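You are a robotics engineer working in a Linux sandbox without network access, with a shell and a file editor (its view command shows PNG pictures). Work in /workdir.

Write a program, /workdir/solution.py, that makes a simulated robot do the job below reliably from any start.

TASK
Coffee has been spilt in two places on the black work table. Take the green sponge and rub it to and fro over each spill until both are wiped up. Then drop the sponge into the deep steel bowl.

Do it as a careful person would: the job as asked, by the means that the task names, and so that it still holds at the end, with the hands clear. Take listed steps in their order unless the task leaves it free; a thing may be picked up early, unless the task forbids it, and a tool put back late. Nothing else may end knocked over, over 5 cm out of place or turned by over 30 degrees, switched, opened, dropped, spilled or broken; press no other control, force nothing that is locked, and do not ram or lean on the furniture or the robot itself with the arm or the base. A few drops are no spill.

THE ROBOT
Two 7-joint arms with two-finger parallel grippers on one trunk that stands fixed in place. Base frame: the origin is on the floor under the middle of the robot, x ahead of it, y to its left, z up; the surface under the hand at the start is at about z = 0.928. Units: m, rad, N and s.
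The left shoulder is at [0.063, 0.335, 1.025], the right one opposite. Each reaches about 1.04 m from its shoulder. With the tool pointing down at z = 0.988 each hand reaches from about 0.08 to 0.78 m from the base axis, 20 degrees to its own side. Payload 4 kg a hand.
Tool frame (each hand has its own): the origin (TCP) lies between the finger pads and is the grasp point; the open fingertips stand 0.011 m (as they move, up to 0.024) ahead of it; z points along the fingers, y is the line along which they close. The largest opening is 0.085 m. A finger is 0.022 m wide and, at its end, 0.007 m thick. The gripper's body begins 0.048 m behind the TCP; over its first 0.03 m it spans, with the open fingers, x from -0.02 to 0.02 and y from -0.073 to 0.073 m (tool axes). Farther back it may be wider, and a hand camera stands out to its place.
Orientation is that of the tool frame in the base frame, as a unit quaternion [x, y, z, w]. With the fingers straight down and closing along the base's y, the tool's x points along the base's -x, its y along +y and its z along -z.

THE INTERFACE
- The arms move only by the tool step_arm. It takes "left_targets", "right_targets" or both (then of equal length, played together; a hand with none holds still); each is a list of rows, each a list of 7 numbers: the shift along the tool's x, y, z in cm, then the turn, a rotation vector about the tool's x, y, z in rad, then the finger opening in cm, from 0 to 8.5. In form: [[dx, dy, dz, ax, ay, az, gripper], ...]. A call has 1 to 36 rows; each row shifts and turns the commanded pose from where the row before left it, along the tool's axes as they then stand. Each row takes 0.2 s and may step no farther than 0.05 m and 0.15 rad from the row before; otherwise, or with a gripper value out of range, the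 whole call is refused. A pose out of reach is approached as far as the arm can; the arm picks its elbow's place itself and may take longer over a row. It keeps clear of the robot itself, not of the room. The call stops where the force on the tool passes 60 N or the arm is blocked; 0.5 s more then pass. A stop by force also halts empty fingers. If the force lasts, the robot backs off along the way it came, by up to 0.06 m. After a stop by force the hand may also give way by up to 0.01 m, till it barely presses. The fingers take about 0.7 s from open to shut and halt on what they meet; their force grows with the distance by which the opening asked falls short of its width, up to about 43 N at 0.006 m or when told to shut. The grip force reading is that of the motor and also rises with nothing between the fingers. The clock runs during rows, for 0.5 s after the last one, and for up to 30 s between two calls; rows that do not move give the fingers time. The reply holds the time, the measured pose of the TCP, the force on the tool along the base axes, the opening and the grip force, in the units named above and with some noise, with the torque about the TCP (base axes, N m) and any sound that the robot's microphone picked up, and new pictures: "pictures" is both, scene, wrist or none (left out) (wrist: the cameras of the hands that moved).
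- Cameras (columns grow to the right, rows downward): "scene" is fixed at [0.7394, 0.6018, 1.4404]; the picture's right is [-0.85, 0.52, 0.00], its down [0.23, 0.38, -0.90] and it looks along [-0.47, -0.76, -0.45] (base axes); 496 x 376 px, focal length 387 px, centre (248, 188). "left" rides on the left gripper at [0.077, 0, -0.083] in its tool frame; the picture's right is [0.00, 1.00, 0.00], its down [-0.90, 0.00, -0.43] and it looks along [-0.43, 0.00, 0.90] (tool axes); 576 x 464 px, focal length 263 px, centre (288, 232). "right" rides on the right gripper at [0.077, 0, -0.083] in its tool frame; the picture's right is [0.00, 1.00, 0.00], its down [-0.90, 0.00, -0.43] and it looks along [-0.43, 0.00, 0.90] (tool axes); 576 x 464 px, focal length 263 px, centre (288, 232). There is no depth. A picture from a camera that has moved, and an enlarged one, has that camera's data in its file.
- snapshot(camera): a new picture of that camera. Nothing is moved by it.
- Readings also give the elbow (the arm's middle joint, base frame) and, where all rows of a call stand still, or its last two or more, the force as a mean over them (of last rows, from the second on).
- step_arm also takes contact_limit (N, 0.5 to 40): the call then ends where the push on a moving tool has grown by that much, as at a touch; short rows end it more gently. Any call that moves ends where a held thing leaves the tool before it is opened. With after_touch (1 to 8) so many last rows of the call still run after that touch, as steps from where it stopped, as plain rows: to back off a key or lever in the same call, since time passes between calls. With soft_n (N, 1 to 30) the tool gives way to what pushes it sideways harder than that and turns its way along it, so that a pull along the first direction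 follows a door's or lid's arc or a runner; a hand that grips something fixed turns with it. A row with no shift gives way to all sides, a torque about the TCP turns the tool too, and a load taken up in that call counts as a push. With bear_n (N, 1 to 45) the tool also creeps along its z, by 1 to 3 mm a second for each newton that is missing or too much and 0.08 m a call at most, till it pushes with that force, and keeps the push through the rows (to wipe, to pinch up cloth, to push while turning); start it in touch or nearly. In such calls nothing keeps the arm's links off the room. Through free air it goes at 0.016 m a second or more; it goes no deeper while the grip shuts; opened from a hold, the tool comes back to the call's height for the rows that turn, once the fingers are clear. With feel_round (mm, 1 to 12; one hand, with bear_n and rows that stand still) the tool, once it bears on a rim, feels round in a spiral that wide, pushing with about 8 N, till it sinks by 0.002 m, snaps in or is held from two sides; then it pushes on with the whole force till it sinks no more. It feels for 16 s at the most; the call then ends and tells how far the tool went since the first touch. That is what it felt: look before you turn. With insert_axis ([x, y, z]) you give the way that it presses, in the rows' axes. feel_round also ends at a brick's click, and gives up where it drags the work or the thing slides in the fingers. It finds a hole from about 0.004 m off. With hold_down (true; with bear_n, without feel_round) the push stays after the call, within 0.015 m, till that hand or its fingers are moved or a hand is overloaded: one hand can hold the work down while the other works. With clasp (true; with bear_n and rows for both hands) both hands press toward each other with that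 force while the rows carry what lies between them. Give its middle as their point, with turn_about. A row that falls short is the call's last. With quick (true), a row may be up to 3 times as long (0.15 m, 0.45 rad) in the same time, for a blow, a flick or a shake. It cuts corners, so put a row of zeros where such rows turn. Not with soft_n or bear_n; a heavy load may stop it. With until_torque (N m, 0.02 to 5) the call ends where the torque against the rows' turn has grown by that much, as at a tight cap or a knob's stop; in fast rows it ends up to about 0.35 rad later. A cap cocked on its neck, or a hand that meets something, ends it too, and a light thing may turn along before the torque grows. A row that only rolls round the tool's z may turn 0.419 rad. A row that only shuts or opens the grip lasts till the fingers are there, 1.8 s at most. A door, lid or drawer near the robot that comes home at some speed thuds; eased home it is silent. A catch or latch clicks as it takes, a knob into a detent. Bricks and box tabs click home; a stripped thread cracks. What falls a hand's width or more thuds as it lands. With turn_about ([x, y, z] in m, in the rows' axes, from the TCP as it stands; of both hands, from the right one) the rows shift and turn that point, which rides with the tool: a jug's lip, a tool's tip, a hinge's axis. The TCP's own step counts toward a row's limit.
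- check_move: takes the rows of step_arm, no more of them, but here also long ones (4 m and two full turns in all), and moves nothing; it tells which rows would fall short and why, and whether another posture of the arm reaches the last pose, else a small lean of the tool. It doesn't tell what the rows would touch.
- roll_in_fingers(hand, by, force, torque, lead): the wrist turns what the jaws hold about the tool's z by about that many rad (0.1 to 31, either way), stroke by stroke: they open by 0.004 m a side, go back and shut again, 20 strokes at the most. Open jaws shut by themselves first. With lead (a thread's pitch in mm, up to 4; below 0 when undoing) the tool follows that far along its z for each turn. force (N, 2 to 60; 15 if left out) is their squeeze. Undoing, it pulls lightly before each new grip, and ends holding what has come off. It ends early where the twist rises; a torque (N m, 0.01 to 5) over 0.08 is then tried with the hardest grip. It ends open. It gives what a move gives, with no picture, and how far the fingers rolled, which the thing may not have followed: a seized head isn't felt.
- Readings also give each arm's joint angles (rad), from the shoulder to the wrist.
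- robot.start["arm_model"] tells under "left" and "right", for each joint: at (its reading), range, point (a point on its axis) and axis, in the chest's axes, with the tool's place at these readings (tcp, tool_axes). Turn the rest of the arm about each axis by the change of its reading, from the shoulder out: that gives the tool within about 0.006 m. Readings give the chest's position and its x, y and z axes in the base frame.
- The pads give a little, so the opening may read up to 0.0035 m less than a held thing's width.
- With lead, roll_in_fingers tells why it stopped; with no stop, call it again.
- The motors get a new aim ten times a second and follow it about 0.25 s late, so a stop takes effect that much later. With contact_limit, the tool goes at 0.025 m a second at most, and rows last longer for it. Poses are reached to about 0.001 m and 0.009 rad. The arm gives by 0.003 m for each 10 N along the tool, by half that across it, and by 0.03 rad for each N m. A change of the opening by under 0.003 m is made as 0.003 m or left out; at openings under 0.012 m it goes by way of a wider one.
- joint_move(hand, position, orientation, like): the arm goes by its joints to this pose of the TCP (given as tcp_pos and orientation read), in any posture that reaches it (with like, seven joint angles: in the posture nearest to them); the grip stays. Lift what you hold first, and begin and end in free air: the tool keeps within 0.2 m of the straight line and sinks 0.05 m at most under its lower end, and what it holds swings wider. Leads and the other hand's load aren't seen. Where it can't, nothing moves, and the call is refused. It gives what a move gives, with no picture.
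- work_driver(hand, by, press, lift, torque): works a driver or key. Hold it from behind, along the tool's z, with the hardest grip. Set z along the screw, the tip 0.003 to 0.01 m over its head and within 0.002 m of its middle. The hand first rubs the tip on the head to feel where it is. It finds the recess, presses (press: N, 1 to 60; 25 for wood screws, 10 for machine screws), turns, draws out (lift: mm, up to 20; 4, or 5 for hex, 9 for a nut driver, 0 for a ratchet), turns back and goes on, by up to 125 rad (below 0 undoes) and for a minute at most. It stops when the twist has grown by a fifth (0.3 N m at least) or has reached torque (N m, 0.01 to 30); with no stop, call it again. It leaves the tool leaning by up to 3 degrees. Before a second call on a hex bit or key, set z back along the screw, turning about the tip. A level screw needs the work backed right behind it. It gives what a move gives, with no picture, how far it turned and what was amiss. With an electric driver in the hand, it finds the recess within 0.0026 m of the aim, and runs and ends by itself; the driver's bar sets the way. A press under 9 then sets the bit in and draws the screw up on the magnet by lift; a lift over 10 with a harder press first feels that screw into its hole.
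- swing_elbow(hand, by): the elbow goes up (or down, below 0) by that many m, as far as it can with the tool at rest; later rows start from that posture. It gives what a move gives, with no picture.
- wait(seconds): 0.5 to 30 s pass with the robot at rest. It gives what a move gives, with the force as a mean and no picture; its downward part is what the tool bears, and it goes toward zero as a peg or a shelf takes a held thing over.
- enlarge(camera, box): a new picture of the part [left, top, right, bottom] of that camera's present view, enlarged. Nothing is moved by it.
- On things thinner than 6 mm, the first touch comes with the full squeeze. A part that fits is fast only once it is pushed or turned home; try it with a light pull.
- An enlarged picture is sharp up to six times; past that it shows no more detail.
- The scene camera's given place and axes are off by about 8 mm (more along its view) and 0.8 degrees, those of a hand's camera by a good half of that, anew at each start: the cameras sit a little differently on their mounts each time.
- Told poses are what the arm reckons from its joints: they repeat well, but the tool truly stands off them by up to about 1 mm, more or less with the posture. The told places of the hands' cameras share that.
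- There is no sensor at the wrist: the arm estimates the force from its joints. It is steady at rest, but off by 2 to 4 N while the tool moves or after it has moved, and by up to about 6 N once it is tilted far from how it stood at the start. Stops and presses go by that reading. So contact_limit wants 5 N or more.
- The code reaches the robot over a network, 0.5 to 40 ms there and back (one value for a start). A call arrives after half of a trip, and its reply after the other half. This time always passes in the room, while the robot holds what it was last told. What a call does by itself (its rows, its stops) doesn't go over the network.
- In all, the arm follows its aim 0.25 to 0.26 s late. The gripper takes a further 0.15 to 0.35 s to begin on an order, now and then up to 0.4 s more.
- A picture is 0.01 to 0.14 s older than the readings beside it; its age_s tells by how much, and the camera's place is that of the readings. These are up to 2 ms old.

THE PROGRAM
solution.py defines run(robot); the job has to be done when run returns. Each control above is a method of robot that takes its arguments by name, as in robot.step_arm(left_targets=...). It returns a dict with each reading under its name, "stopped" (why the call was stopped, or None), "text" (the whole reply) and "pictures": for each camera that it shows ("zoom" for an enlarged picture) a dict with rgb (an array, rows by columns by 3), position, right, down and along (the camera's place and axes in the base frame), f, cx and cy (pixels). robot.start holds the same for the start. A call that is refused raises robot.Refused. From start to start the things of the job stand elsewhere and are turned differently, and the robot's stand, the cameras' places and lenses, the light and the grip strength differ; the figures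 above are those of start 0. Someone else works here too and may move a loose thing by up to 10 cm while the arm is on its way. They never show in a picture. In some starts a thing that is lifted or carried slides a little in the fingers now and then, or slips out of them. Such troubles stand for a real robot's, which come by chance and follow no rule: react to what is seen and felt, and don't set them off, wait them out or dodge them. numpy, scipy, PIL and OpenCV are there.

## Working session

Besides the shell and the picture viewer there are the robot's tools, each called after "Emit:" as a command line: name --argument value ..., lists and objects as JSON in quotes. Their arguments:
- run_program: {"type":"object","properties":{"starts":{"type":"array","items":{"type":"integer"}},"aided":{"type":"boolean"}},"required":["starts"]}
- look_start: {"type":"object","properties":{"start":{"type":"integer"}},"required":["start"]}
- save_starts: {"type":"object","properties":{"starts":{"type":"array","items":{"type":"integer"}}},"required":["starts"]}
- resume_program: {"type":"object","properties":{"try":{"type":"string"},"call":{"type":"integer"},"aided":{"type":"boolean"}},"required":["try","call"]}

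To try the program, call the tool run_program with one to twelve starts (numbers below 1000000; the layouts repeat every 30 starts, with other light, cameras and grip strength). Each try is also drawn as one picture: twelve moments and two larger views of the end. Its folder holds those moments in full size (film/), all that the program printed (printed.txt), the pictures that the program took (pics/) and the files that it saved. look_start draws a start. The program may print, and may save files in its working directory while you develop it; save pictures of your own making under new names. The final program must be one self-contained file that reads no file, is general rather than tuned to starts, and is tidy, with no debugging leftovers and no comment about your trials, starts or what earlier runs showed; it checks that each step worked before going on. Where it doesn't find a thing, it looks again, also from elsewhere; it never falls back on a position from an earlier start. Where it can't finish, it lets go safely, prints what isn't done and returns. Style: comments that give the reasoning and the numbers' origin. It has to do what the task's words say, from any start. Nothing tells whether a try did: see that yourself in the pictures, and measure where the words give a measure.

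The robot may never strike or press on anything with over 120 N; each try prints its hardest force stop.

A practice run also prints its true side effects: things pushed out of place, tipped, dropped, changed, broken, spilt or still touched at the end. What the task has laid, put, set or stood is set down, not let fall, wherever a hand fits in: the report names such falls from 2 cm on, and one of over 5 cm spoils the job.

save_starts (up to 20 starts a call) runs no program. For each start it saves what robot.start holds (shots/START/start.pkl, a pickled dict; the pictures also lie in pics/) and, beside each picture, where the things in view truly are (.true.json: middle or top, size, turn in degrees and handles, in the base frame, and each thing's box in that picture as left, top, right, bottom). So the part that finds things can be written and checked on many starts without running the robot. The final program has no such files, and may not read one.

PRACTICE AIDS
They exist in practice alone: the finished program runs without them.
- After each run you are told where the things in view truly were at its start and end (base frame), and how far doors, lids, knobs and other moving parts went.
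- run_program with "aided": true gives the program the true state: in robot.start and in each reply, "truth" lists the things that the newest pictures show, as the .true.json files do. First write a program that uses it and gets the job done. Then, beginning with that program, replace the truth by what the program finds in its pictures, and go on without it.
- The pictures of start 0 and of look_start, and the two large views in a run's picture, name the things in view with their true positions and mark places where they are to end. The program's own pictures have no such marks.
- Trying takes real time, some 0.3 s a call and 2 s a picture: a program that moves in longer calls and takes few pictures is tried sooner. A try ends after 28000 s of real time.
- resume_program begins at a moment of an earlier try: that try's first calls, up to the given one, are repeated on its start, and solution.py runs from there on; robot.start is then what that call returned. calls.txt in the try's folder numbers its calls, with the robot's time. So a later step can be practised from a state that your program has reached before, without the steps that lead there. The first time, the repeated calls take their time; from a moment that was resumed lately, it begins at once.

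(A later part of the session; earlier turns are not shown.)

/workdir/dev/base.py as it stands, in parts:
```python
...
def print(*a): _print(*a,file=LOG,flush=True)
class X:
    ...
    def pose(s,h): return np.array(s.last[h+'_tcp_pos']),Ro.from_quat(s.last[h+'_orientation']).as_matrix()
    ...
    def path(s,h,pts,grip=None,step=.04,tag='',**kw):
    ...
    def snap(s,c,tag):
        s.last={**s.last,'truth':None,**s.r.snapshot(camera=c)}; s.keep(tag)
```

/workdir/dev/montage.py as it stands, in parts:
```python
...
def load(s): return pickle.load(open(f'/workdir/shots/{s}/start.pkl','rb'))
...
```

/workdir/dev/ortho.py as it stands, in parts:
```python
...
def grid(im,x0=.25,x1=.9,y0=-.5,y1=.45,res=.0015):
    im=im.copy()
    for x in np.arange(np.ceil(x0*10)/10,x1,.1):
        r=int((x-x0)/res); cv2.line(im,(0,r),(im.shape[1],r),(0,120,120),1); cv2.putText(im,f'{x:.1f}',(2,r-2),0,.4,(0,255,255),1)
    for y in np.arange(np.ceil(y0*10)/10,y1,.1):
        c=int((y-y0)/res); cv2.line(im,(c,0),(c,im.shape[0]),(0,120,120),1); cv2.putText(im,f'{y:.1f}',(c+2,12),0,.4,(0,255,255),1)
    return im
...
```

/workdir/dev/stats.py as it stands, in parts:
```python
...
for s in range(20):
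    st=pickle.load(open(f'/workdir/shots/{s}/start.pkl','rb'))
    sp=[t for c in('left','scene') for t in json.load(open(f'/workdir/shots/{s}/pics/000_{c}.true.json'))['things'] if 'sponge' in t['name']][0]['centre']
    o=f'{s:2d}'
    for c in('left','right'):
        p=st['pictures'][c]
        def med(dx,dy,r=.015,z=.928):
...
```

```bash
cd /workdir; mkdir -p src; cat > src/a_head.py <<'E'
"""Wipe two coffee spills off the table with the sponge, then drop the sponge into the bowl.

Everything is found with the hand cameras: they are closer and better aligned than the scene
camera. Lengths are in m and angles in rad, in the base frame unless said otherwise.
"""
import itertools
from collections import namedtuple

import cv2
import numpy as np
from scipy.optimize import least_squares
from scipy.spatial.transform import Rotation

TABLE = 0.928                    # height of the work surface, from the task's description
SPONGE = (0.087, 0.058, 0.030)   # length, width and thickness of the sponge
BOWL_RADIUS, BOWL_HEIGHT = 0.085, 0.101
OPEN = 0.085                     # the fingers' largest opening
HANDS = ("left", "right")
UP = np.array([0.0, 0.0, 1.0])


# ---------------------------------------------------------------- shapes

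def heading(angle):
    """Level unit vector at that angle from the base's x."""
    return np.array([np.cos(angle), np.sin(angle), 0.0])


def bearing(vector):
    return np.arctan2(vector[1], vector[0])


def wrap(angle, period=2 * np.pi):
    return (angle + period / 2) % period - period / 2


def at_height(point, z):
    return np.array([point[0], point[1], z])


def corners(box):
    """The eight corners of a box given as its spans along x, y and z."""
    return np.array(list(itertools.product(*box)))


def hand_boxes(opening):
    """The hand as boxes in the tool frame, from the gripper's data and its outline."""
    half = opening / 2
    tip = 0.024 - 0.013 * (opening / OPEN) ** 2.5      # the tips advance as the fingers shut
    boxes = [((-0.020, 0.020), (-0.073, 0.073), (-0.090, -0.048)),   # palm and outer links
             ((-0.042, 0.042), (-0.042, 0.042), (-0.310, -0.085)),   # body and wrist
             ((0.040, 0.100), (-0.015, 0.015), (-0.120, -0.073)),    # hand camera
             ((-0.062, -0.035), (-0.018, 0.018), (-0.116, -0.074)),  # housing opposite to it
             ((0.040, 0.085), (-0.045, 0.045), (-0.170, -0.135))]    # the wrist's own housing
    for side in (-1, 1):
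        boxes.append(((-0.011, 0.011), (side * half, side * (half + 0.012)), (-0.030, tip)))
        boxes.append(((-0.020, 0.020), (side * (half - 0.010), side * (half + 0.031)),
                      (-0.050, tip - 0.036)))                        # the finger's knuckle
    return boxes


def tool_pose(readings, hand):
    return (np.array(readings[hand + "_tcp_pos"]),
            Rotation.from_quat(readings[hand + "_orientation"]).as_matrix())


class Grid:
    """A level raster: rows run along the base's x and columns along its y."""

    def __init__(self, low, high, cell):
        self.low, self.cell = np.array(low[:2], float), cell
        axes = [np.arange(a, b, cell) for a, b in zip(low[:2], high[:2])]
        self.xy = np.stack(np.meshgrid(*axes, indexing="ij"), -1).astype(np.float32)
        self.shape = self.xy.shape[:2]

    def disc(self, radius):
        size = 2 * int(round(radius / self.cell)) + 1
        return cv2.getStructuringElement(cv2.MORPH_ELLIPSE, (size, size))

    def grow(self, mask, by):
        return cv2.dilate(mask.astype(np.uint8), self.disc(by)) > 0

    def shrink(self, mask, by):
        return cv2.erode(mask.astype(np.uint8), self.disc(by)) > 0

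    def read(self, image, points):
        """The raster's values at these points; its border stands for all that lies outside."""
        index = np.rint((points[..., :2] - self.low) / self.cell).astype(int)
        index = np.clip(index, 0, np.array(self.shape) - 1)
        return image[index[..., 0], index[..., 1]]


# All that either arm can reach in front of the robot.
WORKSPACE = ((0.16, -0.76), (0.92, 0.76))
FINE = Grid(*WORKSPACE, 0.002)


def blobs(mask, least):
    """The connected parts of a mask that have at least so many cells."""
    count, labels, stats, _ = cv2.connectedComponentsWithStats(mask.astype(np.uint8))
    return [labels == i for i in range(1, count) if stats[i, cv2.CC_STAT_AREA] >= least]


E
cat > src/b_vision.py <<'E'
# ---------------------------------------------------------------- seeing

class View:
    """A hand camera's picture, with the pixels that the robot's hands hide masked out."""

    def __init__(self, picture, readings):
        self.place = np.array(picture["position"], float)
        self.axes = np.array([picture["right"], picture["down"], picture["along"]], float)
        self.f = picture["f"]
        self.centre = np.array([picture["cx"], picture["cy"]]) - 0.5
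        self.rgb = cv2.GaussianBlur(picture["rgb"].astype(np.float32), (0, 0), 0.7)
        hidden = np.zeros(self.rgb.shape[:2], np.uint8)
        for hand in HANDS:
            tcp, axes = tool_pose(readings, hand)
            for box in hand_boxes(readings[hand + "_grip_width"]):
                pixels, depth = self.project(tcp + corners(box) @ axes.T)
                if depth.min() > 0.01:
                    cv2.fillConvexPoly(hidden, cv2.convexHull(pixels.astype(np.int32)), 1)
        # A camera sits some 4 mm off its told place: 8 px at the fingers' distance.
        self.clear = cv2.dilate(hidden, np.ones((17, 17), np.uint8)) == 0
        self.grey = self._balance()

    def _balance(self):
        """Take out the colour cast: the black table is neutral. Returns its brightness."""
        image, seen = self.on_plane(self.rgb, Grid(*WORKSPACE, 0.008), TABLE)
        sample = image[seen] + 1
        sample = sample[np.ptp(sample, axis=1) < 0.3 * sample.max(1)]
        if len(sample) < 50:
            return 60.0
        level = sample.mean(1)
        darker = level <= np.percentile(level, 60)     # leaves out floor, glare and crockery
        self.rgb /= np.median(sample[darker] / level[darker, None], axis=0)
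        return float(np.median(level[darker]))

    def project(self, points):
        local = (points - self.place) @ self.axes.T
        depth = local[..., 2]
        return self.centre + self.f * local[..., :2] / np.maximum(depth, 1e-3)[..., None], depth

    def hit(self, pixel, z):
        """Where the ray through a pixel meets the level plane at z."""
        ray = np.append((pixel - self.centre) / self.f, 1) @ self.axes
        return self.place + ray * (z - self.place[2]) / min(ray[2], -1e-3)

    def on_plane(self, image, grid, z):
        """The image as seen from above if all of it lay at height z, and which cells it shows."""
        points = np.dstack([grid.xy, np.full(grid.shape, z, np.float32)])
        pixels = self.project(points)[0].astype(np.float32)
        seen = cv2.remap(self.clear.astype(np.uint8), pixels, None, cv2.INTER_NEAREST) > 0
        return cv2.remap(image, pixels, None, cv2.INTER_LINEAR,
                         borderMode=cv2.BORDER_REPLICATE), seen

    def green(self):
        """The sponge's colour. Teal has more blue, and its mirror image in steel has no red."""
        r, g, b = np.moveaxis(self.rgb, -1, 0)
        mask = (g > 1.22 * r + 4) & (g > 1.15 * b + 4) & (r > 0.33 * g) & (g > 0.6 * self.grey)
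        return cv2.morphologyEx(mask.astype(np.uint8), cv2.MORPH_OPEN, np.ones((3, 3))) > 0

    def brown(self):
        """Red over blue as a share of the brightness: 0 on the table, 0.1 to 0.3 on coffee."""
        rgb = cv2.GaussianBlur(self.rgb, (0, 0), 1.0)
        return (rgb[..., 0] - rgb[..., 2]) / (rgb.sum(-1) + 15)


# size is (longer level edge, shorter level edge, height); yaw is that of the longer edge.
Sponge = namedtuple("Sponge", "centre yaw size misfit whole")
ROUND = np.array([heading(a)[:2] for a in np.arange(32) * np.pi / 16])


def fit_sponge(view, blob):
    """The sponge-sized box, resting on one of its faces, whose outline matches the blob best.

    Outlines are compared by how far they extend in each direction. Where the blob runs into a
    hand or the picture's edge, the box may extend farther.
    """
    pixels = np.argwhere(blob)[:, ::-1].astype(float)
    along = pixels @ ROUND.T
    extent = along.max(0) + 0.5
    cut = cv2.dilate(np.pad(~view.clear, 1, constant_values=True).astype(np.uint8),
                     np.ones((5, 5), np.uint8))[1:-1, 1:-1] > 0
    ends = pixels[along.argmax(0)].astype(int)
    open_ended = cut[ends[:, 1], ends[:, 0]]
    length, width, thickness = SPONGE
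    best = None
    for size in (SPONGE, (length, thickness, width), (width, thickness, length)):
        box = corners([(-s / 2, s / 2) for s in size])
        guess = view.hit(pixels.mean(0), TABLE + size[2] / 2)
        scale = (guess - view.place) @ view.axes[2] / view.f

        def errors(pose):
            axes = np.array([heading(pose[2]), heading(pose[2] + np.pi / 2), UP])
            outline = view.project(at_height(pose, guess[2]) + box @ axes)[0]
            error = ((outline @ ROUND.T).max(0) - extent) * scale
            return np.where(open_ended & (error > 0), 0.05 * error, error)

        for yaw in (0, np.pi / 3, 2 * np.pi / 3):
            fit = least_squares(errors, [*guess[:2], yaw], x_scale=[0.01, 0.01, 0.3], max_nfev=25)
            # Lying flat is by far the likeliest, so another face has to fit clearly better.
            misfit = np.sqrt(np.mean(fit.fun ** 2)) + (0 if size is SPONGE else 0.0007)
            if best is None or misfit < best.misfit:
                best = Sponge(at_height(fit.x, guess[2]), fit.x[2], size, misfit,
                              open_ended.mean() < 0.2)
    return best


def find_sponge(view):
    """The sponge as it lies on the table, or None."""
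    found = []
    for blob in blobs(view.green(), 120):
        middle = view.hit(np.argwhere(blob).mean(0)[::-1], TABLE + SPONGE[2] / 2)
        area = blob.sum() * ((middle - view.place) @ view.axes[2] / view.f) ** 2
        inside = np.all(middle[:2] > WORKSPACE[0]) and np.all(middle[:2] < WORKSPACE[1])
        if inside and 0.0008 < area < 0.015:           # its faces have 17 to 50 square cm
            found.append(fit_sponge(view, blob))
    found = [sponge for sponge in found if sponge.misfit < 0.012]
    return min(found, key=lambda s: s.misfit + 0.004 * (not s.whole), default=None)


def find_spills(views):
    """The puddles, largest first, each as the table points that it covers.

    A puddle is a patch of coffee colour with bare table round it, in the table's plane. Brass is
    yellower, wood and fruit are lighter than the table, and the floor has no table round it.
    """
    browns, colours, weights = [], [], []
    for view in views:
        layers = np.dstack([view.brown(), view.green(), view.rgb / view.grey]).astype(np.float32)
        tint, seen = view.on_plane(layers[..., :2].copy(), FINE, TABLE)
        browns.append(tint[..., 0])
        colours.append(view.on_plane(layers[..., 2:].copy(), FINE, TABLE)[0])
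        # A puddle mirrors more of the room at a slant, so steep views count for more.
        height = view.place[2] - TABLE
        steepness = height ** 2 / (height ** 2 + ((FINE.xy - view.place[:2]) ** 2).sum(-1))
        weights.append((seen & (tint[..., 1] < 0.5)) * steepness ** 2)
    total = np.sum(weights, 0)
    weights = np.array(weights) / np.maximum(total, 1e-9)
    brown = (weights * browns).sum(0)
    colour = (weights[..., None] * colours).sum(0)
    stained = FINE.grow(FINE.shrink(brown > 0.05, 0.004), 0.004)
    spills = []
    for blob in blobs(stained, 0.0012 / FINE.cell ** 2):
        rim = FINE.grow(blob, 0.020) & ~FINE.grow(blob, 0.008) & (total > 0)
        if rim.sum() < 100 or blob.sum() * FINE.cell ** 2 > 0.03:
            continue
        r, g, b = np.median(colour[blob], axis=0)
        bare = np.mean(np.abs(brown[rim]) < 0.035)
        if r - g > 0.85 * (g - b) and g < np.median(colour[rim][:, 1]) and bare > 0.7:
            spills.append(FINE.xy[blob].astype(float))
    return sorted(spills, key=len, reverse=True)


def find_bowl(view):
    """The middle of the bowl's rim and how sure that is (0 to 1), or None.

    Seen from above at the rim's height, the rim is a circle of known size with a sharp edge all
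    along it. Each direction round a candidate votes with the edge that runs the right way there;
    edges across it vote against, which keeps marble veins and clutter from adding up.
    """
    z = TABLE + BOWL_HEIGHT
    shade = np.log(view.rgb.mean(-1) + 0.25 * view.grey)
    shade, seen = view.on_plane(shade, FINE, z)
    sponge = view.on_plane(view.green().astype(np.float32), FINE, z)[0] > 0.5
    seen = FINE.shrink(seen & ~sponge, 0.004)
    dx, dy = (cv2.Sobel(shade, cv2.CV_32F, *order) / 8 for order in ((0, 1), (1, 0)))
    # The structure tensor gives the two flanks of the thin bright rim the same sign.
    xx, yy, xy = (cv2.GaussianBlur(t, (0, 0), 0.9) for t in (dx * dx, dy * dy, dx * dy))
    norm = seen / (xx + yy + 0.04 ** 2)
    reach = int(BOWL_RADIUS / FINE.cell) + 3
    u, v = np.mgrid[-reach:reach + 1, -reach:reach + 1] * FINE.cell
    ring = np.exp(-0.5 * ((np.hypot(u, v) - (BOWL_RADIUS - 0.001)) / 0.0015) ** 2)
    ring /= ring.sum()
    angle = 2 * np.arctan2(v, u)

    def round_rim(image, weight):
        return cv2.filter2D(image.astype(np.float32), -1, (ring * weight).astype(np.float32),
                            borderType=cv2.BORDER_CONSTANT)

    votes = round_rim((xx - yy) * norm, np.cos(angle)) + round_rim(2 * xy * norm, np.sin(angle))
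    score = votes / np.maximum(round_rim(seen, 1), 0.7)
    best = np.unravel_index(score.argmax(), score.shape)
    return (at_height(FINE.xy[best], z), float(score[best])) if score[best] > 0.45 else None


E
cat > dev/evalv.py <<'E'
import sys,glob,pickle,json,time,numpy as np
exec(open('/workdir/src/a_head.py').read()+open('/workdir/src/b_vision.py').read().replace('score[best] > 0.45','score[best] > 0'))
what=sys.argv[1]
def truths(s):
    T={}
    for c in('left','right','scene'):
        for t in json.load(open(f'/workdir/shots/{s}/pics/000_{c}.true.json'))['things']: T[t['name']]=t
    return T
if what=='start':
  for s in map(int,sys.argv[2:]):
    st=pickle.load(open(f'/workdir/shots/{s}/start.pkl','rb')); T=truths(s); t0=time.time()
    V=[View(st['pictures'][h],st) for h in HANDS]; c=np.array(T['green sponge']['centre']); o=f'{s}'
    for v in V:
        sp=find_sponge(v); o+=' sp '+('None' if sp is None else f'{np.round(1000*(sp.centre-c)[:2]).astype(int)} {np.degrees(wrap(sp.yaw-np.radians(100),np.pi)):.0f} h{sp.size[2]} m{1000*sp.misfit:.1f} {int(sp.whole)}')
    o+=' |'+''.join(f' {np.round(1000*(p.mean(0)-c[:2])).astype(int)}{len(p)*.04:.0f}' for p in find_spills(V))+' |'
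    for v in V:
        b=find_bowl(v); o+=f" {np.round(1000*(b[0]-T['deep steel bowl']['centre'])[:2]).astype(int)}{b[1]:.2f}"
    print(o,f'{time.time()-t0:.1f}s')
E
python3 dev/evalv.py start $(seq 0 19)
```

```text
0 sp [-1 -1] -0 h0.03 m2.0 1 sp [ 2 -8] 0 h0.03 m0.6 0 | [-159   14]76 [-119 -182]75 [132 163]13 | [-9 10]0.42 [3 0]0.86 0.4s
1 sp [-20  -4] -2 h0.058 m2.3 1 sp [0 5] -1 h0.03 m2.6 0 | [-165   16]80 [-125 -181]79 | [176 331]0.29 [-4 -3]0.84 0.3s
2 sp [-11  -1] -2 h0.058 m2.4 1 sp [ -1 -10] -2 h0.03 m1.0 0 | [-159   15]81 [-119 -185]75 | [232 301]0.29 [0 1]0.82 0.3s
3 sp [-16  -2] -1 h0.058 m2.3 1 sp [6 4] -0 h0.03 m2.4 0 | [ 142 -303]118 [-161   16]78 [-119 -180]78 | [156 349]0.34 [4 5]0.77 0.3s
4 sp [-1  3] -2 h0.03 m1.9 1 sp [14 12] 0 h0.03 m3.3 0 | [-160   19]77 [-119 -178]72 | [189 388]0.34 [ 9 -6]0.86 0.3s
5 sp [-5 -3] -1 h0.058 m2.6 1 sp [-16  32] -69 h0.03 m1.0 0 | [-153   16]80 [-120 -180]75 | [-202  601]0.31 [-8  1]0.85 0.3s
6 sp [9 0] -0 h0.03 m2.3 1 sp [ 1 27] -0 h0.03 m1.7 0 | [-156   20]82 [-121 -169]77 | [-238  512]0.31 [-2  2]0.90 0.3s
7 sp [-11   4] -2 h0.058 m2.6 1 sp [-5 16] -70 h0.03 m0.7 0 | [-156   18]80 [-117 -200]54 [135 172]16 | [ 82 525]0.27 [-4 -7]0.91 0.3s
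8 sp [-8 -1] -2 h0.058 m3.0 1 sp [ 7 -2] -1 h0.03 m1.3 0 | [-157   15]81 [-115 -185]80 | [-102  635]0.34 [10  1]0.81 0.3s
9 sp [-3  5] -0 h0.03 m1.0 1 sp [-4  7] -0 h0.03 m1.0 0 | [-161   19]74 [-122 -176]73 [155 174]52 | [-5 14]0.32 [-1  4]0.86 0.3s
10 sp [ 5 -2] -0 h0.03 m2.1 1 sp [ -3 -11] -1 h0.03 m0.5 0 | [-156   12]76 [-118 -186]74 [141 160]19 | [ 6 -2]0.33 [ 0 -2]0.82 0.3s
11 sp [-3 -3] -1 h0.03 m1.4 1 sp [ 1 12] 0 h0.03 m2.1 0 | [-121 -175]78 [-160   15]75 [  84 -731]20 | [-9  7]0.33 [3 7]0.90 0.3s
12 sp [3 1] -0 h0.03 m2.1 1 sp [-5  2] -2 h0.03 m0.7 0 | [-158   17]75 [-122 -179]72 | [ 95 510]0.31 [-1  2]0.84 0.3s
13 sp [-16   0] 0 h0.058 m1.8 1 sp [-4  4] 8 h0.058 m2.2 0 | [-158   17]73 [-118 -176]70 | [206 384]0.38 [6 0]0.80 0.3s
14 sp [ 8 -6] -0 h0.03 m2.4 1 sp [-3 22] -41 h0.03 m0.8 0 | [-155   12]77 [-116 -182]67 | [-265  557]0.32 [3 7]0.85 0.3s
15 sp [-13   1] -2 h0.058 m2.4 1 sp [-2 -2] 0 h0.03 m1.2 0 | [-160   18]78 [-121 -181]78 | [-3  0]0.32 [1 4]0.87 0.4s
16 sp [ 4 -9] -0 h0.03 m1.5 1 sp [4 8] -1 h0.03 m0.9 0 | [-118 -183]78 [-156    9]75 | [ 0 -3]0.43 [ 2 -3]0.91 0.3s
17 sp [-2 -1] -1 h0.03 m1.7 1 sp [ 2 -5] 0 h0.03 m1.5 0 | [ 132 -301]97 [-161   14]78 [-120 -183]75 | [127 442]0.36 [-1  6]0.74 0.3s
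18 sp [-14  -5] -1 h0.058 m2.2 1 sp [ 0 12] 0 h0.03 m1.5 0 | [-158   14]75 [-124 -177]70 | [167 485]0.32 [1 3]0.70 0.3s
19 sp [-7  3] -0 h0.03 m1.3 1 sp [ -2 -15] -1 h0.03 m1.0 0 | [-121 -186]82 [-161   14]78 [155 174]47 | [228 543]0.30 [ 0 -9]0.82 0.3s
```

```bash
cd /workdir; cat > dev/vm.py <<'E'
import sys,pickle,numpy as np
exec(open('/workdir/src/a_head.py').read()+open('/workdir/src/b_vision.py').read())
rows=[];crops=[]
for s in (3,9):
    st=pickle.load(open(f'/workdir/shots/{s}/start.pkl','rb')); r=[]
    for h in HANDS:
        v=View(st['pictures'][h],st)
        im=np.clip(v.rgb,0,255).astype('u1')[:,:,::-1].copy()
        for m,c in((~v.clear,(255,0,255)),(v.green(),(0,0,255)),(v.brown()>.05,(255,255,0))):
            cv2.drawContours(im,cv2.findContours(m.astype('u1'),cv2.RETR_LIST,cv2.CHAIN_APPROX_NONE)[0],-1,c,1)
        r.append(im)
        if h=='left':
            y,x=np.argwhere(blobs(v.green(),500)[0]).mean(0).astype(int); cr=cv2.resize(st['pictures'][h]['rgb'][y-40:y+40,x-50:x+50,::-1],(580,464),interpolation=cv2.INTER_NEAREST)
            m=cv2.resize(v.green()[y-40:y+40,x-50:x+50].astype('u1'),(580,464),interpolation=cv2.INTER_NEAREST)
            cv2.drawContours(cr,cv2.findContours(m,cv2.RETR_LIST,cv2.CHAIN_APPROX_NONE)[0],-1,(0,0,255),1)
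    rows.append(np.hstack(r+[cr]))
cv2.imwrite('/workdir/dev/o.png',np.vstack(rows))
E
python3 dev/vm.py
```

```text
(no output)
```

View /workdir/dev/o.png

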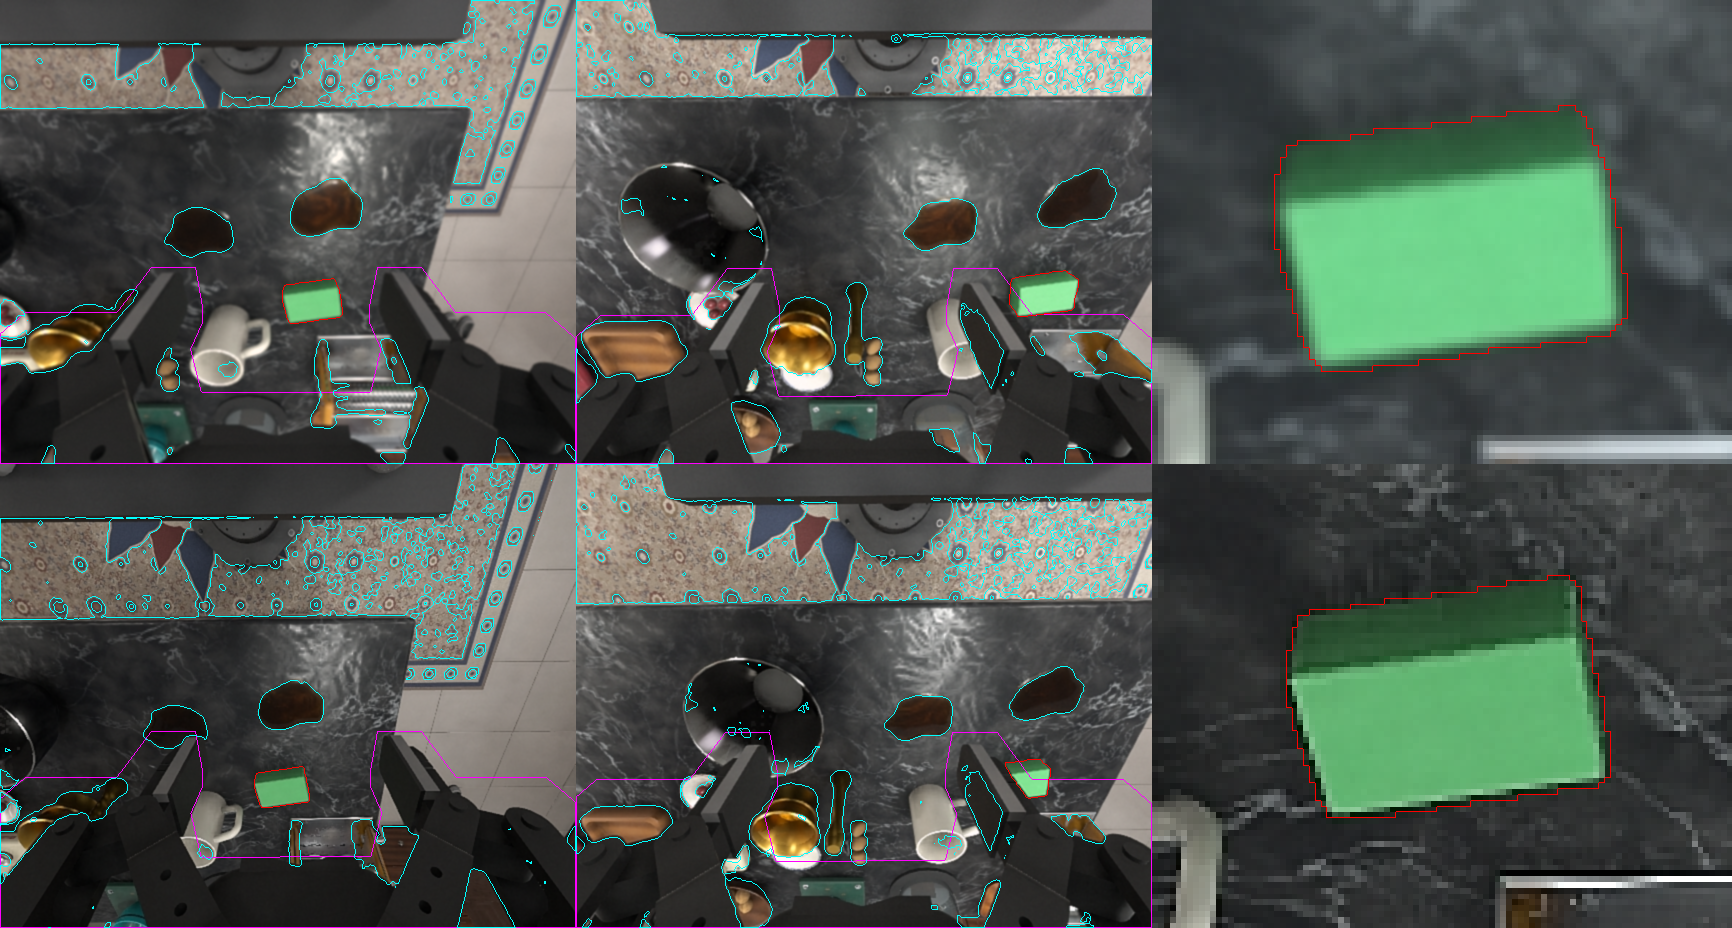

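```bash
cd /workdir; python3 - <<'E'
s=open('src/b_vision.py').read()
s=s.replace('''    pixels = np.argwhere(blob)[:, ::-1].astype(float)
    along''','''    # Blur spreads the colour outward; the true edge is where half of it is left.
    strength = view.rgb[..., 1] - view.rgb[..., ::2].mean(-1)
    blob = blob & (strength > 0.5 * cv2.dilate(strength, np.ones((7, 7), np.uint8)))
    pixels = np.argwhere(blob)[:, ::-1].astype(float)
    along''')
open('src/b_vision.py','w').write(s)
E
cat >> dev/evalv.py <<'E'
if what=='near':
  for s in range(1,19):
    d=glob.glob(f'/workdir/runs/00[67]_start{s}')[0]; o=f'{s:2d}'
    for f in sorted(glob.glob(d+'/p*_turn_left.pkl'))[:1]+sorted(glob.glob(d+'/p*_appr_left.pkl')):
        p,r=pickle.load(open(f,'rb')); c=np.array([t for t in r['truth'] if 'sponge' in t['name']][0]['centre'])
        sp=find_sponge(View(p,r)); o+=' | '+('None' if sp is None else f'{np.round(1000*(sp.centre-c)[:2]).astype(int)} {np.degrees(wrap(sp.yaw-np.radians(100),np.pi)):.0f} h{1000*sp.size[2]:.0f} m{1000*sp.misfit:.1f} {int(sp.whole)}')
    o+=' || '
    for f in sorted(glob.glob(d+'/p*_overbowl_left.pkl'))+sorted(glob.glob(d+'/p*_rpark_right.pkl'))[1:]:
        p,r=pickle.load(open(f,'rb')); T=truths(s); b=find_bowl(View(p,r)); o+=f" {np.round(1000*(b[0]-T['deep steel bowl']['centre'])[:2]).astype(int)}{b[1]:.2f}"
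    print(o)
E
python3 dev/evalv.py near; python3 dev/evalv.py start $(seq 0 19) | cut -d'|' -f1 | cut -c1-40 | paste - -
```

```text
 1 | [-1  9] -1 h30 m1.0 1 | [-4  9] -1 h30 m1.2 1 | [-4  9] 0 h30 m1.7 1 | [-5  9] -0 h30 m1.8 1 ||  [10 -9]0.37 [10 -7]0.56 [-2  1]0.89
 2 | [1 0] -0 h30 m0.9 1 | [0 0] 0 h30 m1.3 1 | [0 0] 0 h30 m1.5 1 | [0 1] 0 h30 m1.7 1 ||  [-134 -167]0.36 [-2 -1]0.55 [ 0 -7]0.75
 3 | [-1  3] -1 h30 m0.8 1 | [-2  4] 0 h30 m1.0 1 | [-3  5] 0 h30 m0.9 1 | [-3  5] -0 h30 m0.9 1 ||  [ 4 -7]0.38 [ 4 -3]0.61 [2 1]0.85
 4 | [1 2] 0 h30 m0.5 1 | [1 1] 1 h30 m0.6 1 | [1 1] 0 h30 m0.5 1 | [0 1] 0 h30 m0.3 1 ||  [-1 -4]0.39 [-1  0]0.58 [7 4]0.84
 5 | [ 3 -3] -1 h30 m0.9 1 | [ 0 -2] -0 h30 m1.0 1 | [-1 -1] 0 h30 m1.1 1 | [-1 -1] -0 h30 m1.2 1 ||  [2 1]0.33 [4 3]0.58 [-6  1]0.89
 6 | [ 2 -3] -0 h30 m0.9 1 | [ 0 -4] 1 h30 m1.4 1 | [ 0 -4] 0 h30 m1.7 1 | [ 0 -5] 0 h30 m2.0 1 ||  [-2  2]0.42 [0 4]0.59 [-6 18]0.59
 7 | [5 2] 1 h30 m0.9 1 | [4 1] -0 h30 m1.1 1 | [3 2] 0 h30 m1.5 1 | [3 2] 1 h30 m1.7 1 ||  [226  67]0.38 [ 0 -3]0.58 [ 0 -5]0.82
 8 | [4 1] -1 h30 m1.7 1 | [0 1] 1 h30 m2.7 1 | [ 0 -1] 1 h30 m3.8 1 | [ 1 -1] 1 h30 m4.9 1 ||  [ 0 -5]0.39 [-4 -5]0.59 [ 8 -3]0.88
 9 | [-3 -1] 1 h30 m1.9 1 | [3 0] 0 h30 m1.7 1 | [2 1] 0 h30 m2.3 1 | [2 2] 0 h30 m3.3 1 ||  [209  26]0.39 [-3  4]0.52 [-3  0]0.87
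10 | [-4 -3] 0 h30 m0.6 1 | [-2 -4] 0 h30 m0.5 1 | [-1 -3] 0 h30 m0.4 1 | [-1 -3] 0 h30 m0.3 1 ||  [2 4]0.43 [0 6]0.57 [  0 -12]0.79
11 | [-4 -2] -0 h30 m0.8 1 | [-3 -2] -0 h30 m0.4 1 | [-3 -2] -0 h30 m0.7 1 | [-3 -3] -0 h30 m0.9 1 ||  [-1  1]0.44 [-1  3]0.59 [1 7]0.86
12 | [ 2 -1] -0 h30 m0.5 1 | [ 3 -1] -0 h30 m0.3 1 | [ 3 -1] -1 h30 m0.6 1 | [ 2 -1] -0 h30 m0.6 1 ||  [-1  0]0.33 [-3  4]0.57 [-3  0]0.79
13 | [-2 -1] 1 h30 m0.8 1 | [-1 -2] 1 h30 m0.6 1 | [-1 -1] 1 h30 m1.1 1 | [-1  0] 1 h30 m1.6 1 ||  [-138 -154]0.35 [-2  6]0.52 [8 4]0.87
14 | [-1 -5] -0 h30 m0.7 1 | [-3 -3] -0 h30 m0.9 1 | [-3 -2] -0 h30 m0.8 1 | [-3 -2] -0 h30 m0.9 1 ||  [ 5 -1]0.40 [5 3]0.61 [3 5]0.78
15 | [3 0] -1 h30 m0.8 1 | [1 1] 0 h30 m1.2 1 | [2 1] 0 h30 m1.3 1 | [3 2] -0 h30 m1.4 1 ||  [221  34]0.47 [-3 -2]0.56 [ 1 -4]0.82
16 | [-9 -6] 0 h30 m0.9 1 | [-6 -4] -0 h30 m0.6 1 | [-5 -3] -0 h30 m1.1 1 | [-5 -2] -0 h30 m1.4 1 ||  [4 5]0.41 [4 9]0.53 [ 2 -1]0.86
17 | [-3  3] -0 h30 m0.7 1 | [-3  3] 0 h30 m0.5 1 | [-2  3] -0 h30 m0.4 1 | [-2  3] -0 h30 m0.2 1 ||  [3 0]0.74 [3 0]0.73 [-3 -4]0.75
18 | [ 0 -1] -1 h30 m0.9 1 | [-1  0] -0 h30 m1.3 1 | [-2  0] -1 h30 m1.0 1 | [-1  0] -0 h30 m1.2 1 ||  [3 1]0.75 [3 1]0.72 [1 5]0.80
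0 sp [-2 -1] -0 h0.03 m1.1 1 sp [  3 -10	1 sp [-6 -3] -1 h0.03 m1.0 1 sp [0 4] -1
2 sp [3 0] -0 h0.03 m1.1 1 sp [ -2 -12] 	3 sp [-2  0] 0 h0.03 m1.2 1 sp [5 3] -0 
4 sp [-2  3] -1 h0.03 m1.0 1 sp [13 12] 	5 sp [13 -1] -0 h0.03 m1.4 1 sp [-17  30
6 sp [8 0] 0 h0.03 m1.0 1 sp [ 3 26] 1 h	7 sp [7 3] -1 h0.03 m1.1 1 sp [-6 15] -6
8 sp [ 6 -1] 0 h0.03 m1.5 1 sp [ 7 -3] 0	9 sp [-4  4] 0 h0.03 m1.8 1 sp [ 7 20] 8
10 sp [ 4 -2] 0 h0.03 m0.9 1 sp [ -2 -13	11 sp [-4 -4] 0 h0.03 m1.2 1 sp [ 1 11] 
12 sp [2 1] -0 h0.03 m0.9 1 sp [-4 -1] 1	13 sp [-1  2] 0 h0.03 m1.2 1 sp [10 13] 
14 sp [ 7 -6] -0 h0.03 m1.1 1 sp [-7 19]	15 sp [1 2] 0 h0.03 m1.0 1 sp [-3 -4] -2
16 sp [ 4 -9] -0 h0.03 m1.1 1 sp [5 5] 0	17 sp [-3 -2] 0 h0.03 m1.1 1 sp [ 2 -6] 
18 sp [ 2 -3] 0 h0.03 m1.0 1 sp [ 1 12] 	19 sp [-8  3] 0 h0.03 m1.6 1 sp [ -3 -18
```

```bash
cd /workdir; python3 - <<'E'
s=open('src/b_vision.py').read()
a=s.index('def find_spills'); b=s.index('def find_bowl')
s=s[:a]+'''def coffee_patches(view):
    """Patches of coffee colour with bare table round them, as masks on the fine grid.

    Brass is yellower than coffee, wood and fruit are lighter than the table, and the floor has no
    table round it.
    """
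    brown, seen = view.on_plane(view.brown(), FINE, TABLE)
    colour = view.on_plane(view.rgb, FINE, TABLE)[0]
    stained = FINE.grow(FINE.shrink(seen & (brown > 0.05), 0.004), 0.004)
    patches = []
    for blob in blobs(stained, 0.001 / FINE.cell ** 2):      # 10 square cm is more than drops
        rim = FINE.grow(blob, 0.020) & ~FINE.grow(blob, 0.008)
        bare = np.mean(seen[rim] & (np.abs(brown[rim]) < 0.035))
        r, g, b = np.median(colour[blob], axis=0)
        if bare > 0.55 and r - g > 0.85 * (g - b) and g < np.median(colour[rim][:, 1]):
            patches.append(blob)
    return patches


def find_spills(views):
    """The puddles as masks on the fine grid, largest first.

    A puddle lies in the table's plane, so views from different places agree on where it is. They
    disagree on anything that stands up from the table.
    """
    patches = [(view, patch) for view in views for patch in view.patches]
    spills = []
    for (first, a), (second, b) in itertools.combinations(patches, 2):
        apart = np.linalg.norm(first.place - second.place) > 0.05
        if apart and (a & b).sum() > 0.55 * (a | b).sum():
            same = [spill for spill in spills if (spill & a).any()]
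            spills = [spill for spill in spills if not (spill & a).any()]
            spills.append(np.any([a, b, *same], axis=0))
    return sorted(spills, key=np.sum, reverse=True)


'''+s[b:]
s+='''def find_heights(views, spills):
    """How high things may stand above the table, on the coarse grid.

    Wherever a view shows bare table, the space along that ray is empty. What no view clears is
    taken to be filled. Glare looks like a light thing, but it moves with the camera, so another
    view clears it.
    """
    flat = FINE.grow(np.any([np.zeros(FINE.shape, bool), *spills], axis=0), 0.015)
    levels = np.arange(0.01, 0.17, 0.015)
    filled = np.ones((len(levels), *COARSE.shape), bool)
    for view in views:
        rgb = cv2.medianBlur(np.clip(view.rgb, 0, 255).astype(np.uint8), 5).astype(np.float32)
        neutral = np.ptp(rgb, axis=-1) < 0.045 * (rgb.sum(-1) + 40)
        bare = (neutral & (rgb.mean(-1) < 1.8 * view.grey)).astype(np.uint8)
        bare |= cv2.dilate(view.green().astype(np.uint8), np.ones((7, 7), np.uint8))
        for u, v in view.project(np.c_[FINE.xy[flat], np.full(flat.sum(), TABLE)])[0].astype(int):
            cv2.circle(bare, (int(u), int(v)), 2, 1, -1)
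        # Thin dark lines within a light thing, such as shadows, are not the table.
        bare = cv2.morphologyEx(bare, cv2.MORPH_OPEN, np.ones((7, 7), np.uint8))
        for level, z in zip(filled, levels):
            cleared, seen = view.on_plane(bare.astype(np.float32), COARSE, TABLE + z)
            level &= ~(seen & (cleared > 0.5))
    heights = np.zeros(COARSE.shape, np.float32)
    support = COARSE.grow(COARSE.shrink(filled[0], 0.005), 0.005)
    for level, z in zip(filled, levels):
        # Nothing floats: each level rests on the one below, with room for an overhang.
        support = level & COARSE.grow(support, 0.015)
        heights[support] = z + 0.0075
    return heights


'''
s=s.replace('''        self.grey = self._balance()
''','''        self.grey = self._balance()

    @functools.cached_property
    def patches(self):
        return coffee_patches(self)
''')
open('src/b_vision.py','w').write(s)
h=open('src/a_head.py').read()
h=h.replace("FINE = Grid(*WORKSPACE, 0.002)\n","FINE = Grid(*WORKSPACE, 0.002)\nCOARSE = Grid(*WORKSPACE, 0.005)\n").replace("import itertools","import functools\nimport itertools")
open('src/a_head.py','w').write(h)
e=open('dev/evalv.py').read()
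e=e.replace("for p in find_spills(V))","for p in [FINE.xy[m] for m in find_spills(V)])")
e+='''if what=='hull':
  ims=[]
  for s in map(int,sys.argv[2:]):
    d=glob.glob(f'/workdir/runs/00[67]_start{s}')[0]; st=pickle.load(open(f'/workdir/shots/{s}/start.pkl','rb'))
    V=[View(st['pictures'][h],st) for h in HANDS]; T=truths(s)
    for f in sorted(glob.glob(d+'/p*_rpark_right.pkl'))[:1]+sorted(glob.glob(d+'/p*_turn_left.pkl'))[:1]+sorted(glob.glob(d+'/p*_appr_left.pkl'))[:2]:
        V.append(View(*pickle.load(open(f,'rb'))))
    t0=time.time(); S=find_spills(V); H=find_heights(V,S); print(s,len(S),time.time()-t0)
    im=cv2.applyColorMap((H/.175*255).astype('u1'),cv2.COLORMAP_JET); im[H==0]=0; im=cv2.resize(im,None,fx=2.5,fy=2.5,interpolation=0)
    for m in S: im[m[:im.shape[0],:im.shape[1]]]=(20,60,120)
    for n,t in T.items():
        c=((np.array(t['centre'][:2])-FINE.low)/.002).astype(int)[::-1]
        cv2.circle(im,tuple(map(int,c)),int(min(t['size'][:2])/.004) if 'size' in t else 14,(255,255,255),1)
    ims.append(im[:,130:])
  cv2.imwrite('/workdir/dev/o.png',np.vstack([np.hstack(ims[i:i+3]) for i in range(0,len(ims),3)]))
'''
open('dev/evalv.py','w').write(e)
E
python3 dev/evalv.py start $(seq 0 19) | cut -d'|' -f2 | paste - -; python3 dev/evalv.py hull 1 2 5 7 9 16 | paste -s
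```

```text
 [-157   13]83 [-119 -182]81 	 [-165   18]89 [-125 -181]86 
 [-159   15]84 [-119 -184]76 	 [-159   17]88 [-119 -180]85 
 [-155   22]91 [-119 -178]77 	 [-156   19]92 
 [-159   27]101 	 [-156   16]84 
 [-115 -187]88 [-157   15]86 	 [-161   20]77 
 [-156   10]82 	 [-161   20]89 [-121 -175]85 
 [-159   17]80 	 [-156   23]90 [-119 -176]74 
 [-155   12]80 	 [-160   17]80 [-121 -181]79 
 [-157   14]86 [-119 -183]82 	 [-160   14]83 [-120 -183]79 
 [-160   20]89 	 [-122 -184]88 [-161   11]88 
1 2 0.7578592300415039	2 2 0.6884260177612305	5 2 0.6701178550720215	7 2 0.6868093013763428	9 2 0.6686785221099854	16 2 0.6955347061157227
```

View /workdir/dev/o.png

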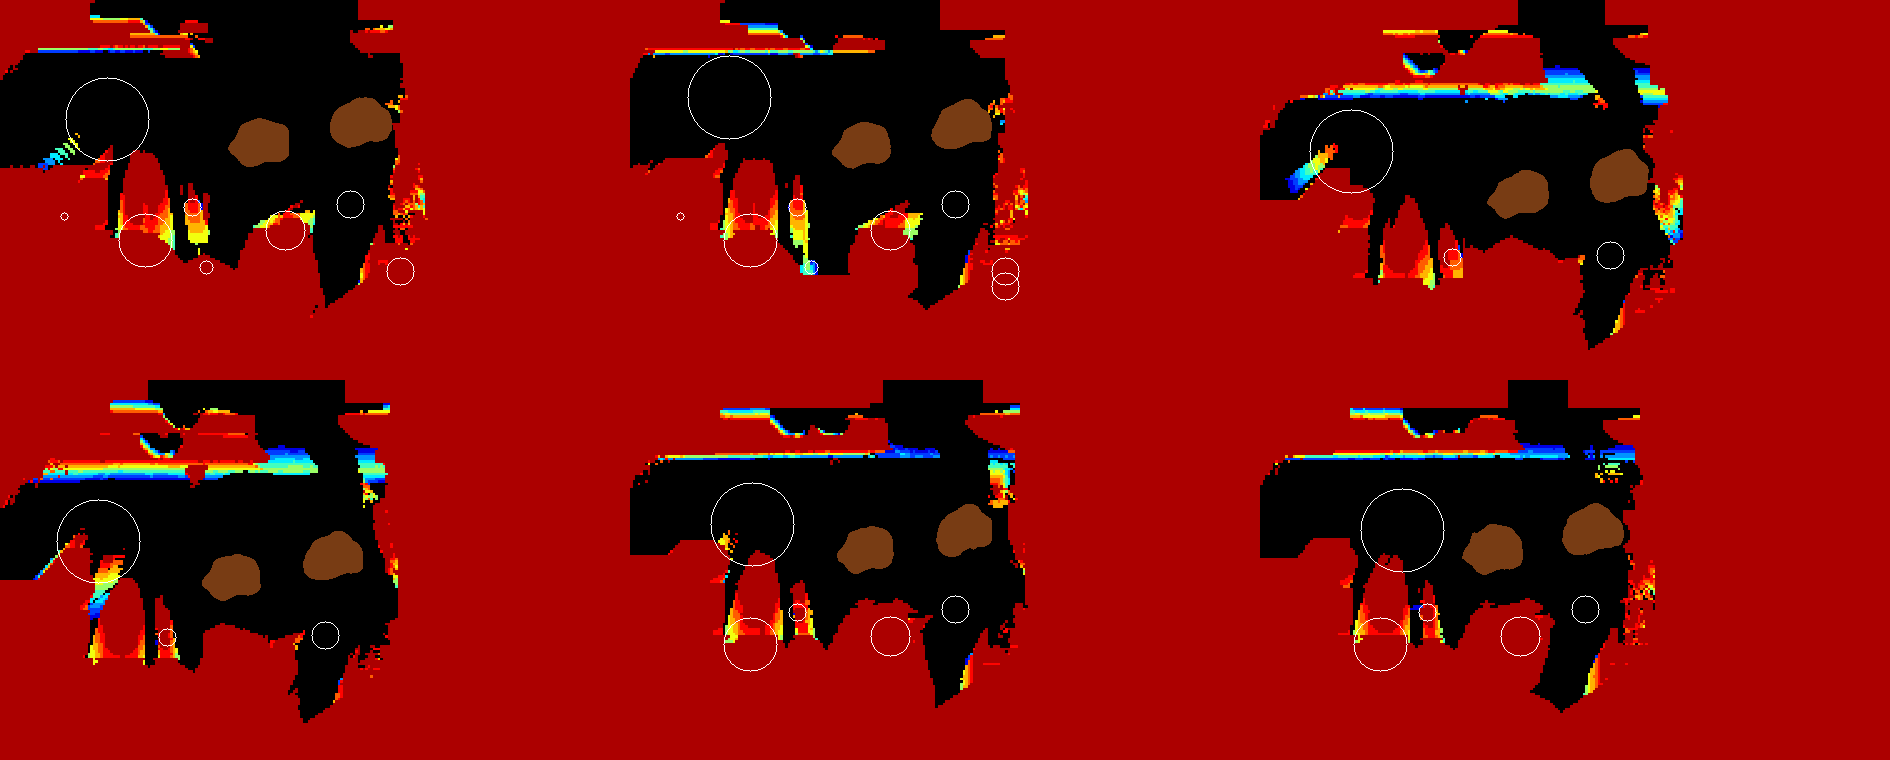

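```bash
cd /workdir
cat > dev/e5.py <<'E'
def run(robot):
    x=X(robot); h='left'
    V=[View(robot.start['pictures'][k],robot.start) for k in HANDS]
    def view(k):
        V.append(View(x.last['pictures'][k],x.last)); return V[-1]
    sp=find_sponge(V[0]); print('start sponge',sp.centre,'bowl',find_bowl(V[1]))
    for k,p,turn in(('right',[.46,-.14,1.2],-.3),('left',[.5,.13,1.18],0)):
        for i,d in enumerate(([0,0,0],[0,.03,0],[-.03,0,0])):
            q=np.add(p,d); x.path(k,[(q,turn*(i==0)),(q,0)],tag='st%d'%i,pictures='wrist'); view(k)
        if k=='right': bowl=find_bowl(V[-1]); print('bowl',bowl); x.path('right',[([.3,-.38,1.25],-.4)],tag='rpark')
    S=sorted([FINE.xy[m].mean(0) for m in find_spills(V)],key=lambda p:-p[1]); print('spills',S)
    x.path(h,[([.48,sp.centre[1],1.18],np.radians(280))],tag='turn',pictures='wrist')
    sp=find_sponge(view(h)); print('sponge',sp.centre)
    for z in (1.08,1.03,1.0):
        R=x.pose(h)[1]; d=wrap(sp.yaw-bearing(R[:,0]),np.pi)
        x.path(h,[([*sp.centre[:2],z],d)],tag='appr',pictures='wrist',grip=8.5)
        sp=find_sponge(view(h)); print('sponge',sp.centre)
    c=sp.centre[:2]
    x.path(h,[([*c,1.0],0),([*c,.957],0)],tag='down',pictures='wrist')
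    x.path(h,[(x.pose(h)[0],0)],grip=4.9,tag=f'grip')
    x.path(h,[([*c,1.0],0)],tag='lift',pictures='wrist')
    for k,s in enumerate(S):
        a=s+[-.075,0]; z=.9555
        x.path(h,[([*a,1.0],0),([*a,.97],0)],tag='low')
        x.path(h,[([*a,z],0)],tag='press',contact_limit=12)
        for dy in(0,.03,-.03):
            pts=[([s[0]-.05,s[1]+dy,z],0)]
            for i in range(2): pts+=[([s[0]+.045,s[1]+dy,z],0),([s[0]-.05,s[1]+dy,z],0)]
            x.path(h,pts,step=.02,tag=f'rub{k}')
        p=x.pose(h)[0]
        x.path(h,[([p[0],p[1],1.0],0),([s[0],s[1],1.05],0),([s[0],s[1]-.05,1.12],0)],tag='insp',pictures='wrist')
        x.path(h,[([s[0],s[1],1.05],0)],tag='back')
    x.path(h,[([.45,.05,1.12],np.radians(-160))],tag='turn',pictures='wrist')
    x.snap('right','bowl'); b=find_bowl(view('right')); print('bowl',b); b=b[0][:2]
    d=b-[.063,.335]; r=np.linalg.norm(d); d/=r
    tilt=np.radians(28 if r<.77 else 45)*np.array([d[1],-d[0],0])
    x.path(h,[([*(b-.07*d),1.12],tilt)],tag='overbowl',pictures='wrist'); print('bowl',find_bowl(view(h)))
    x.path(h,[([*b,1.08],0)],tag='overbowl',pictures='wrist'); print('bowl',find_bowl(view(h)))
    x.path(h,[([*b,1.04],0)],tag='inbowl',contact_limit=6)
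    x.path(h,[(x.pose(h)[0],0)],grip=6.8,tag=f'open')
    x.path(h,[([*(b-.04*d),1.12],0)],tag='up',pictures='wrist')
    x.path(h,[([.4,.1,1.2],-tilt)],tag='back',pictures='wrist')
    x.snap('right','end')
E
cat src/a_head.py src/b_vision.py dev/base.py dev/e5.py > solution.py
```

```text
(no output)
```

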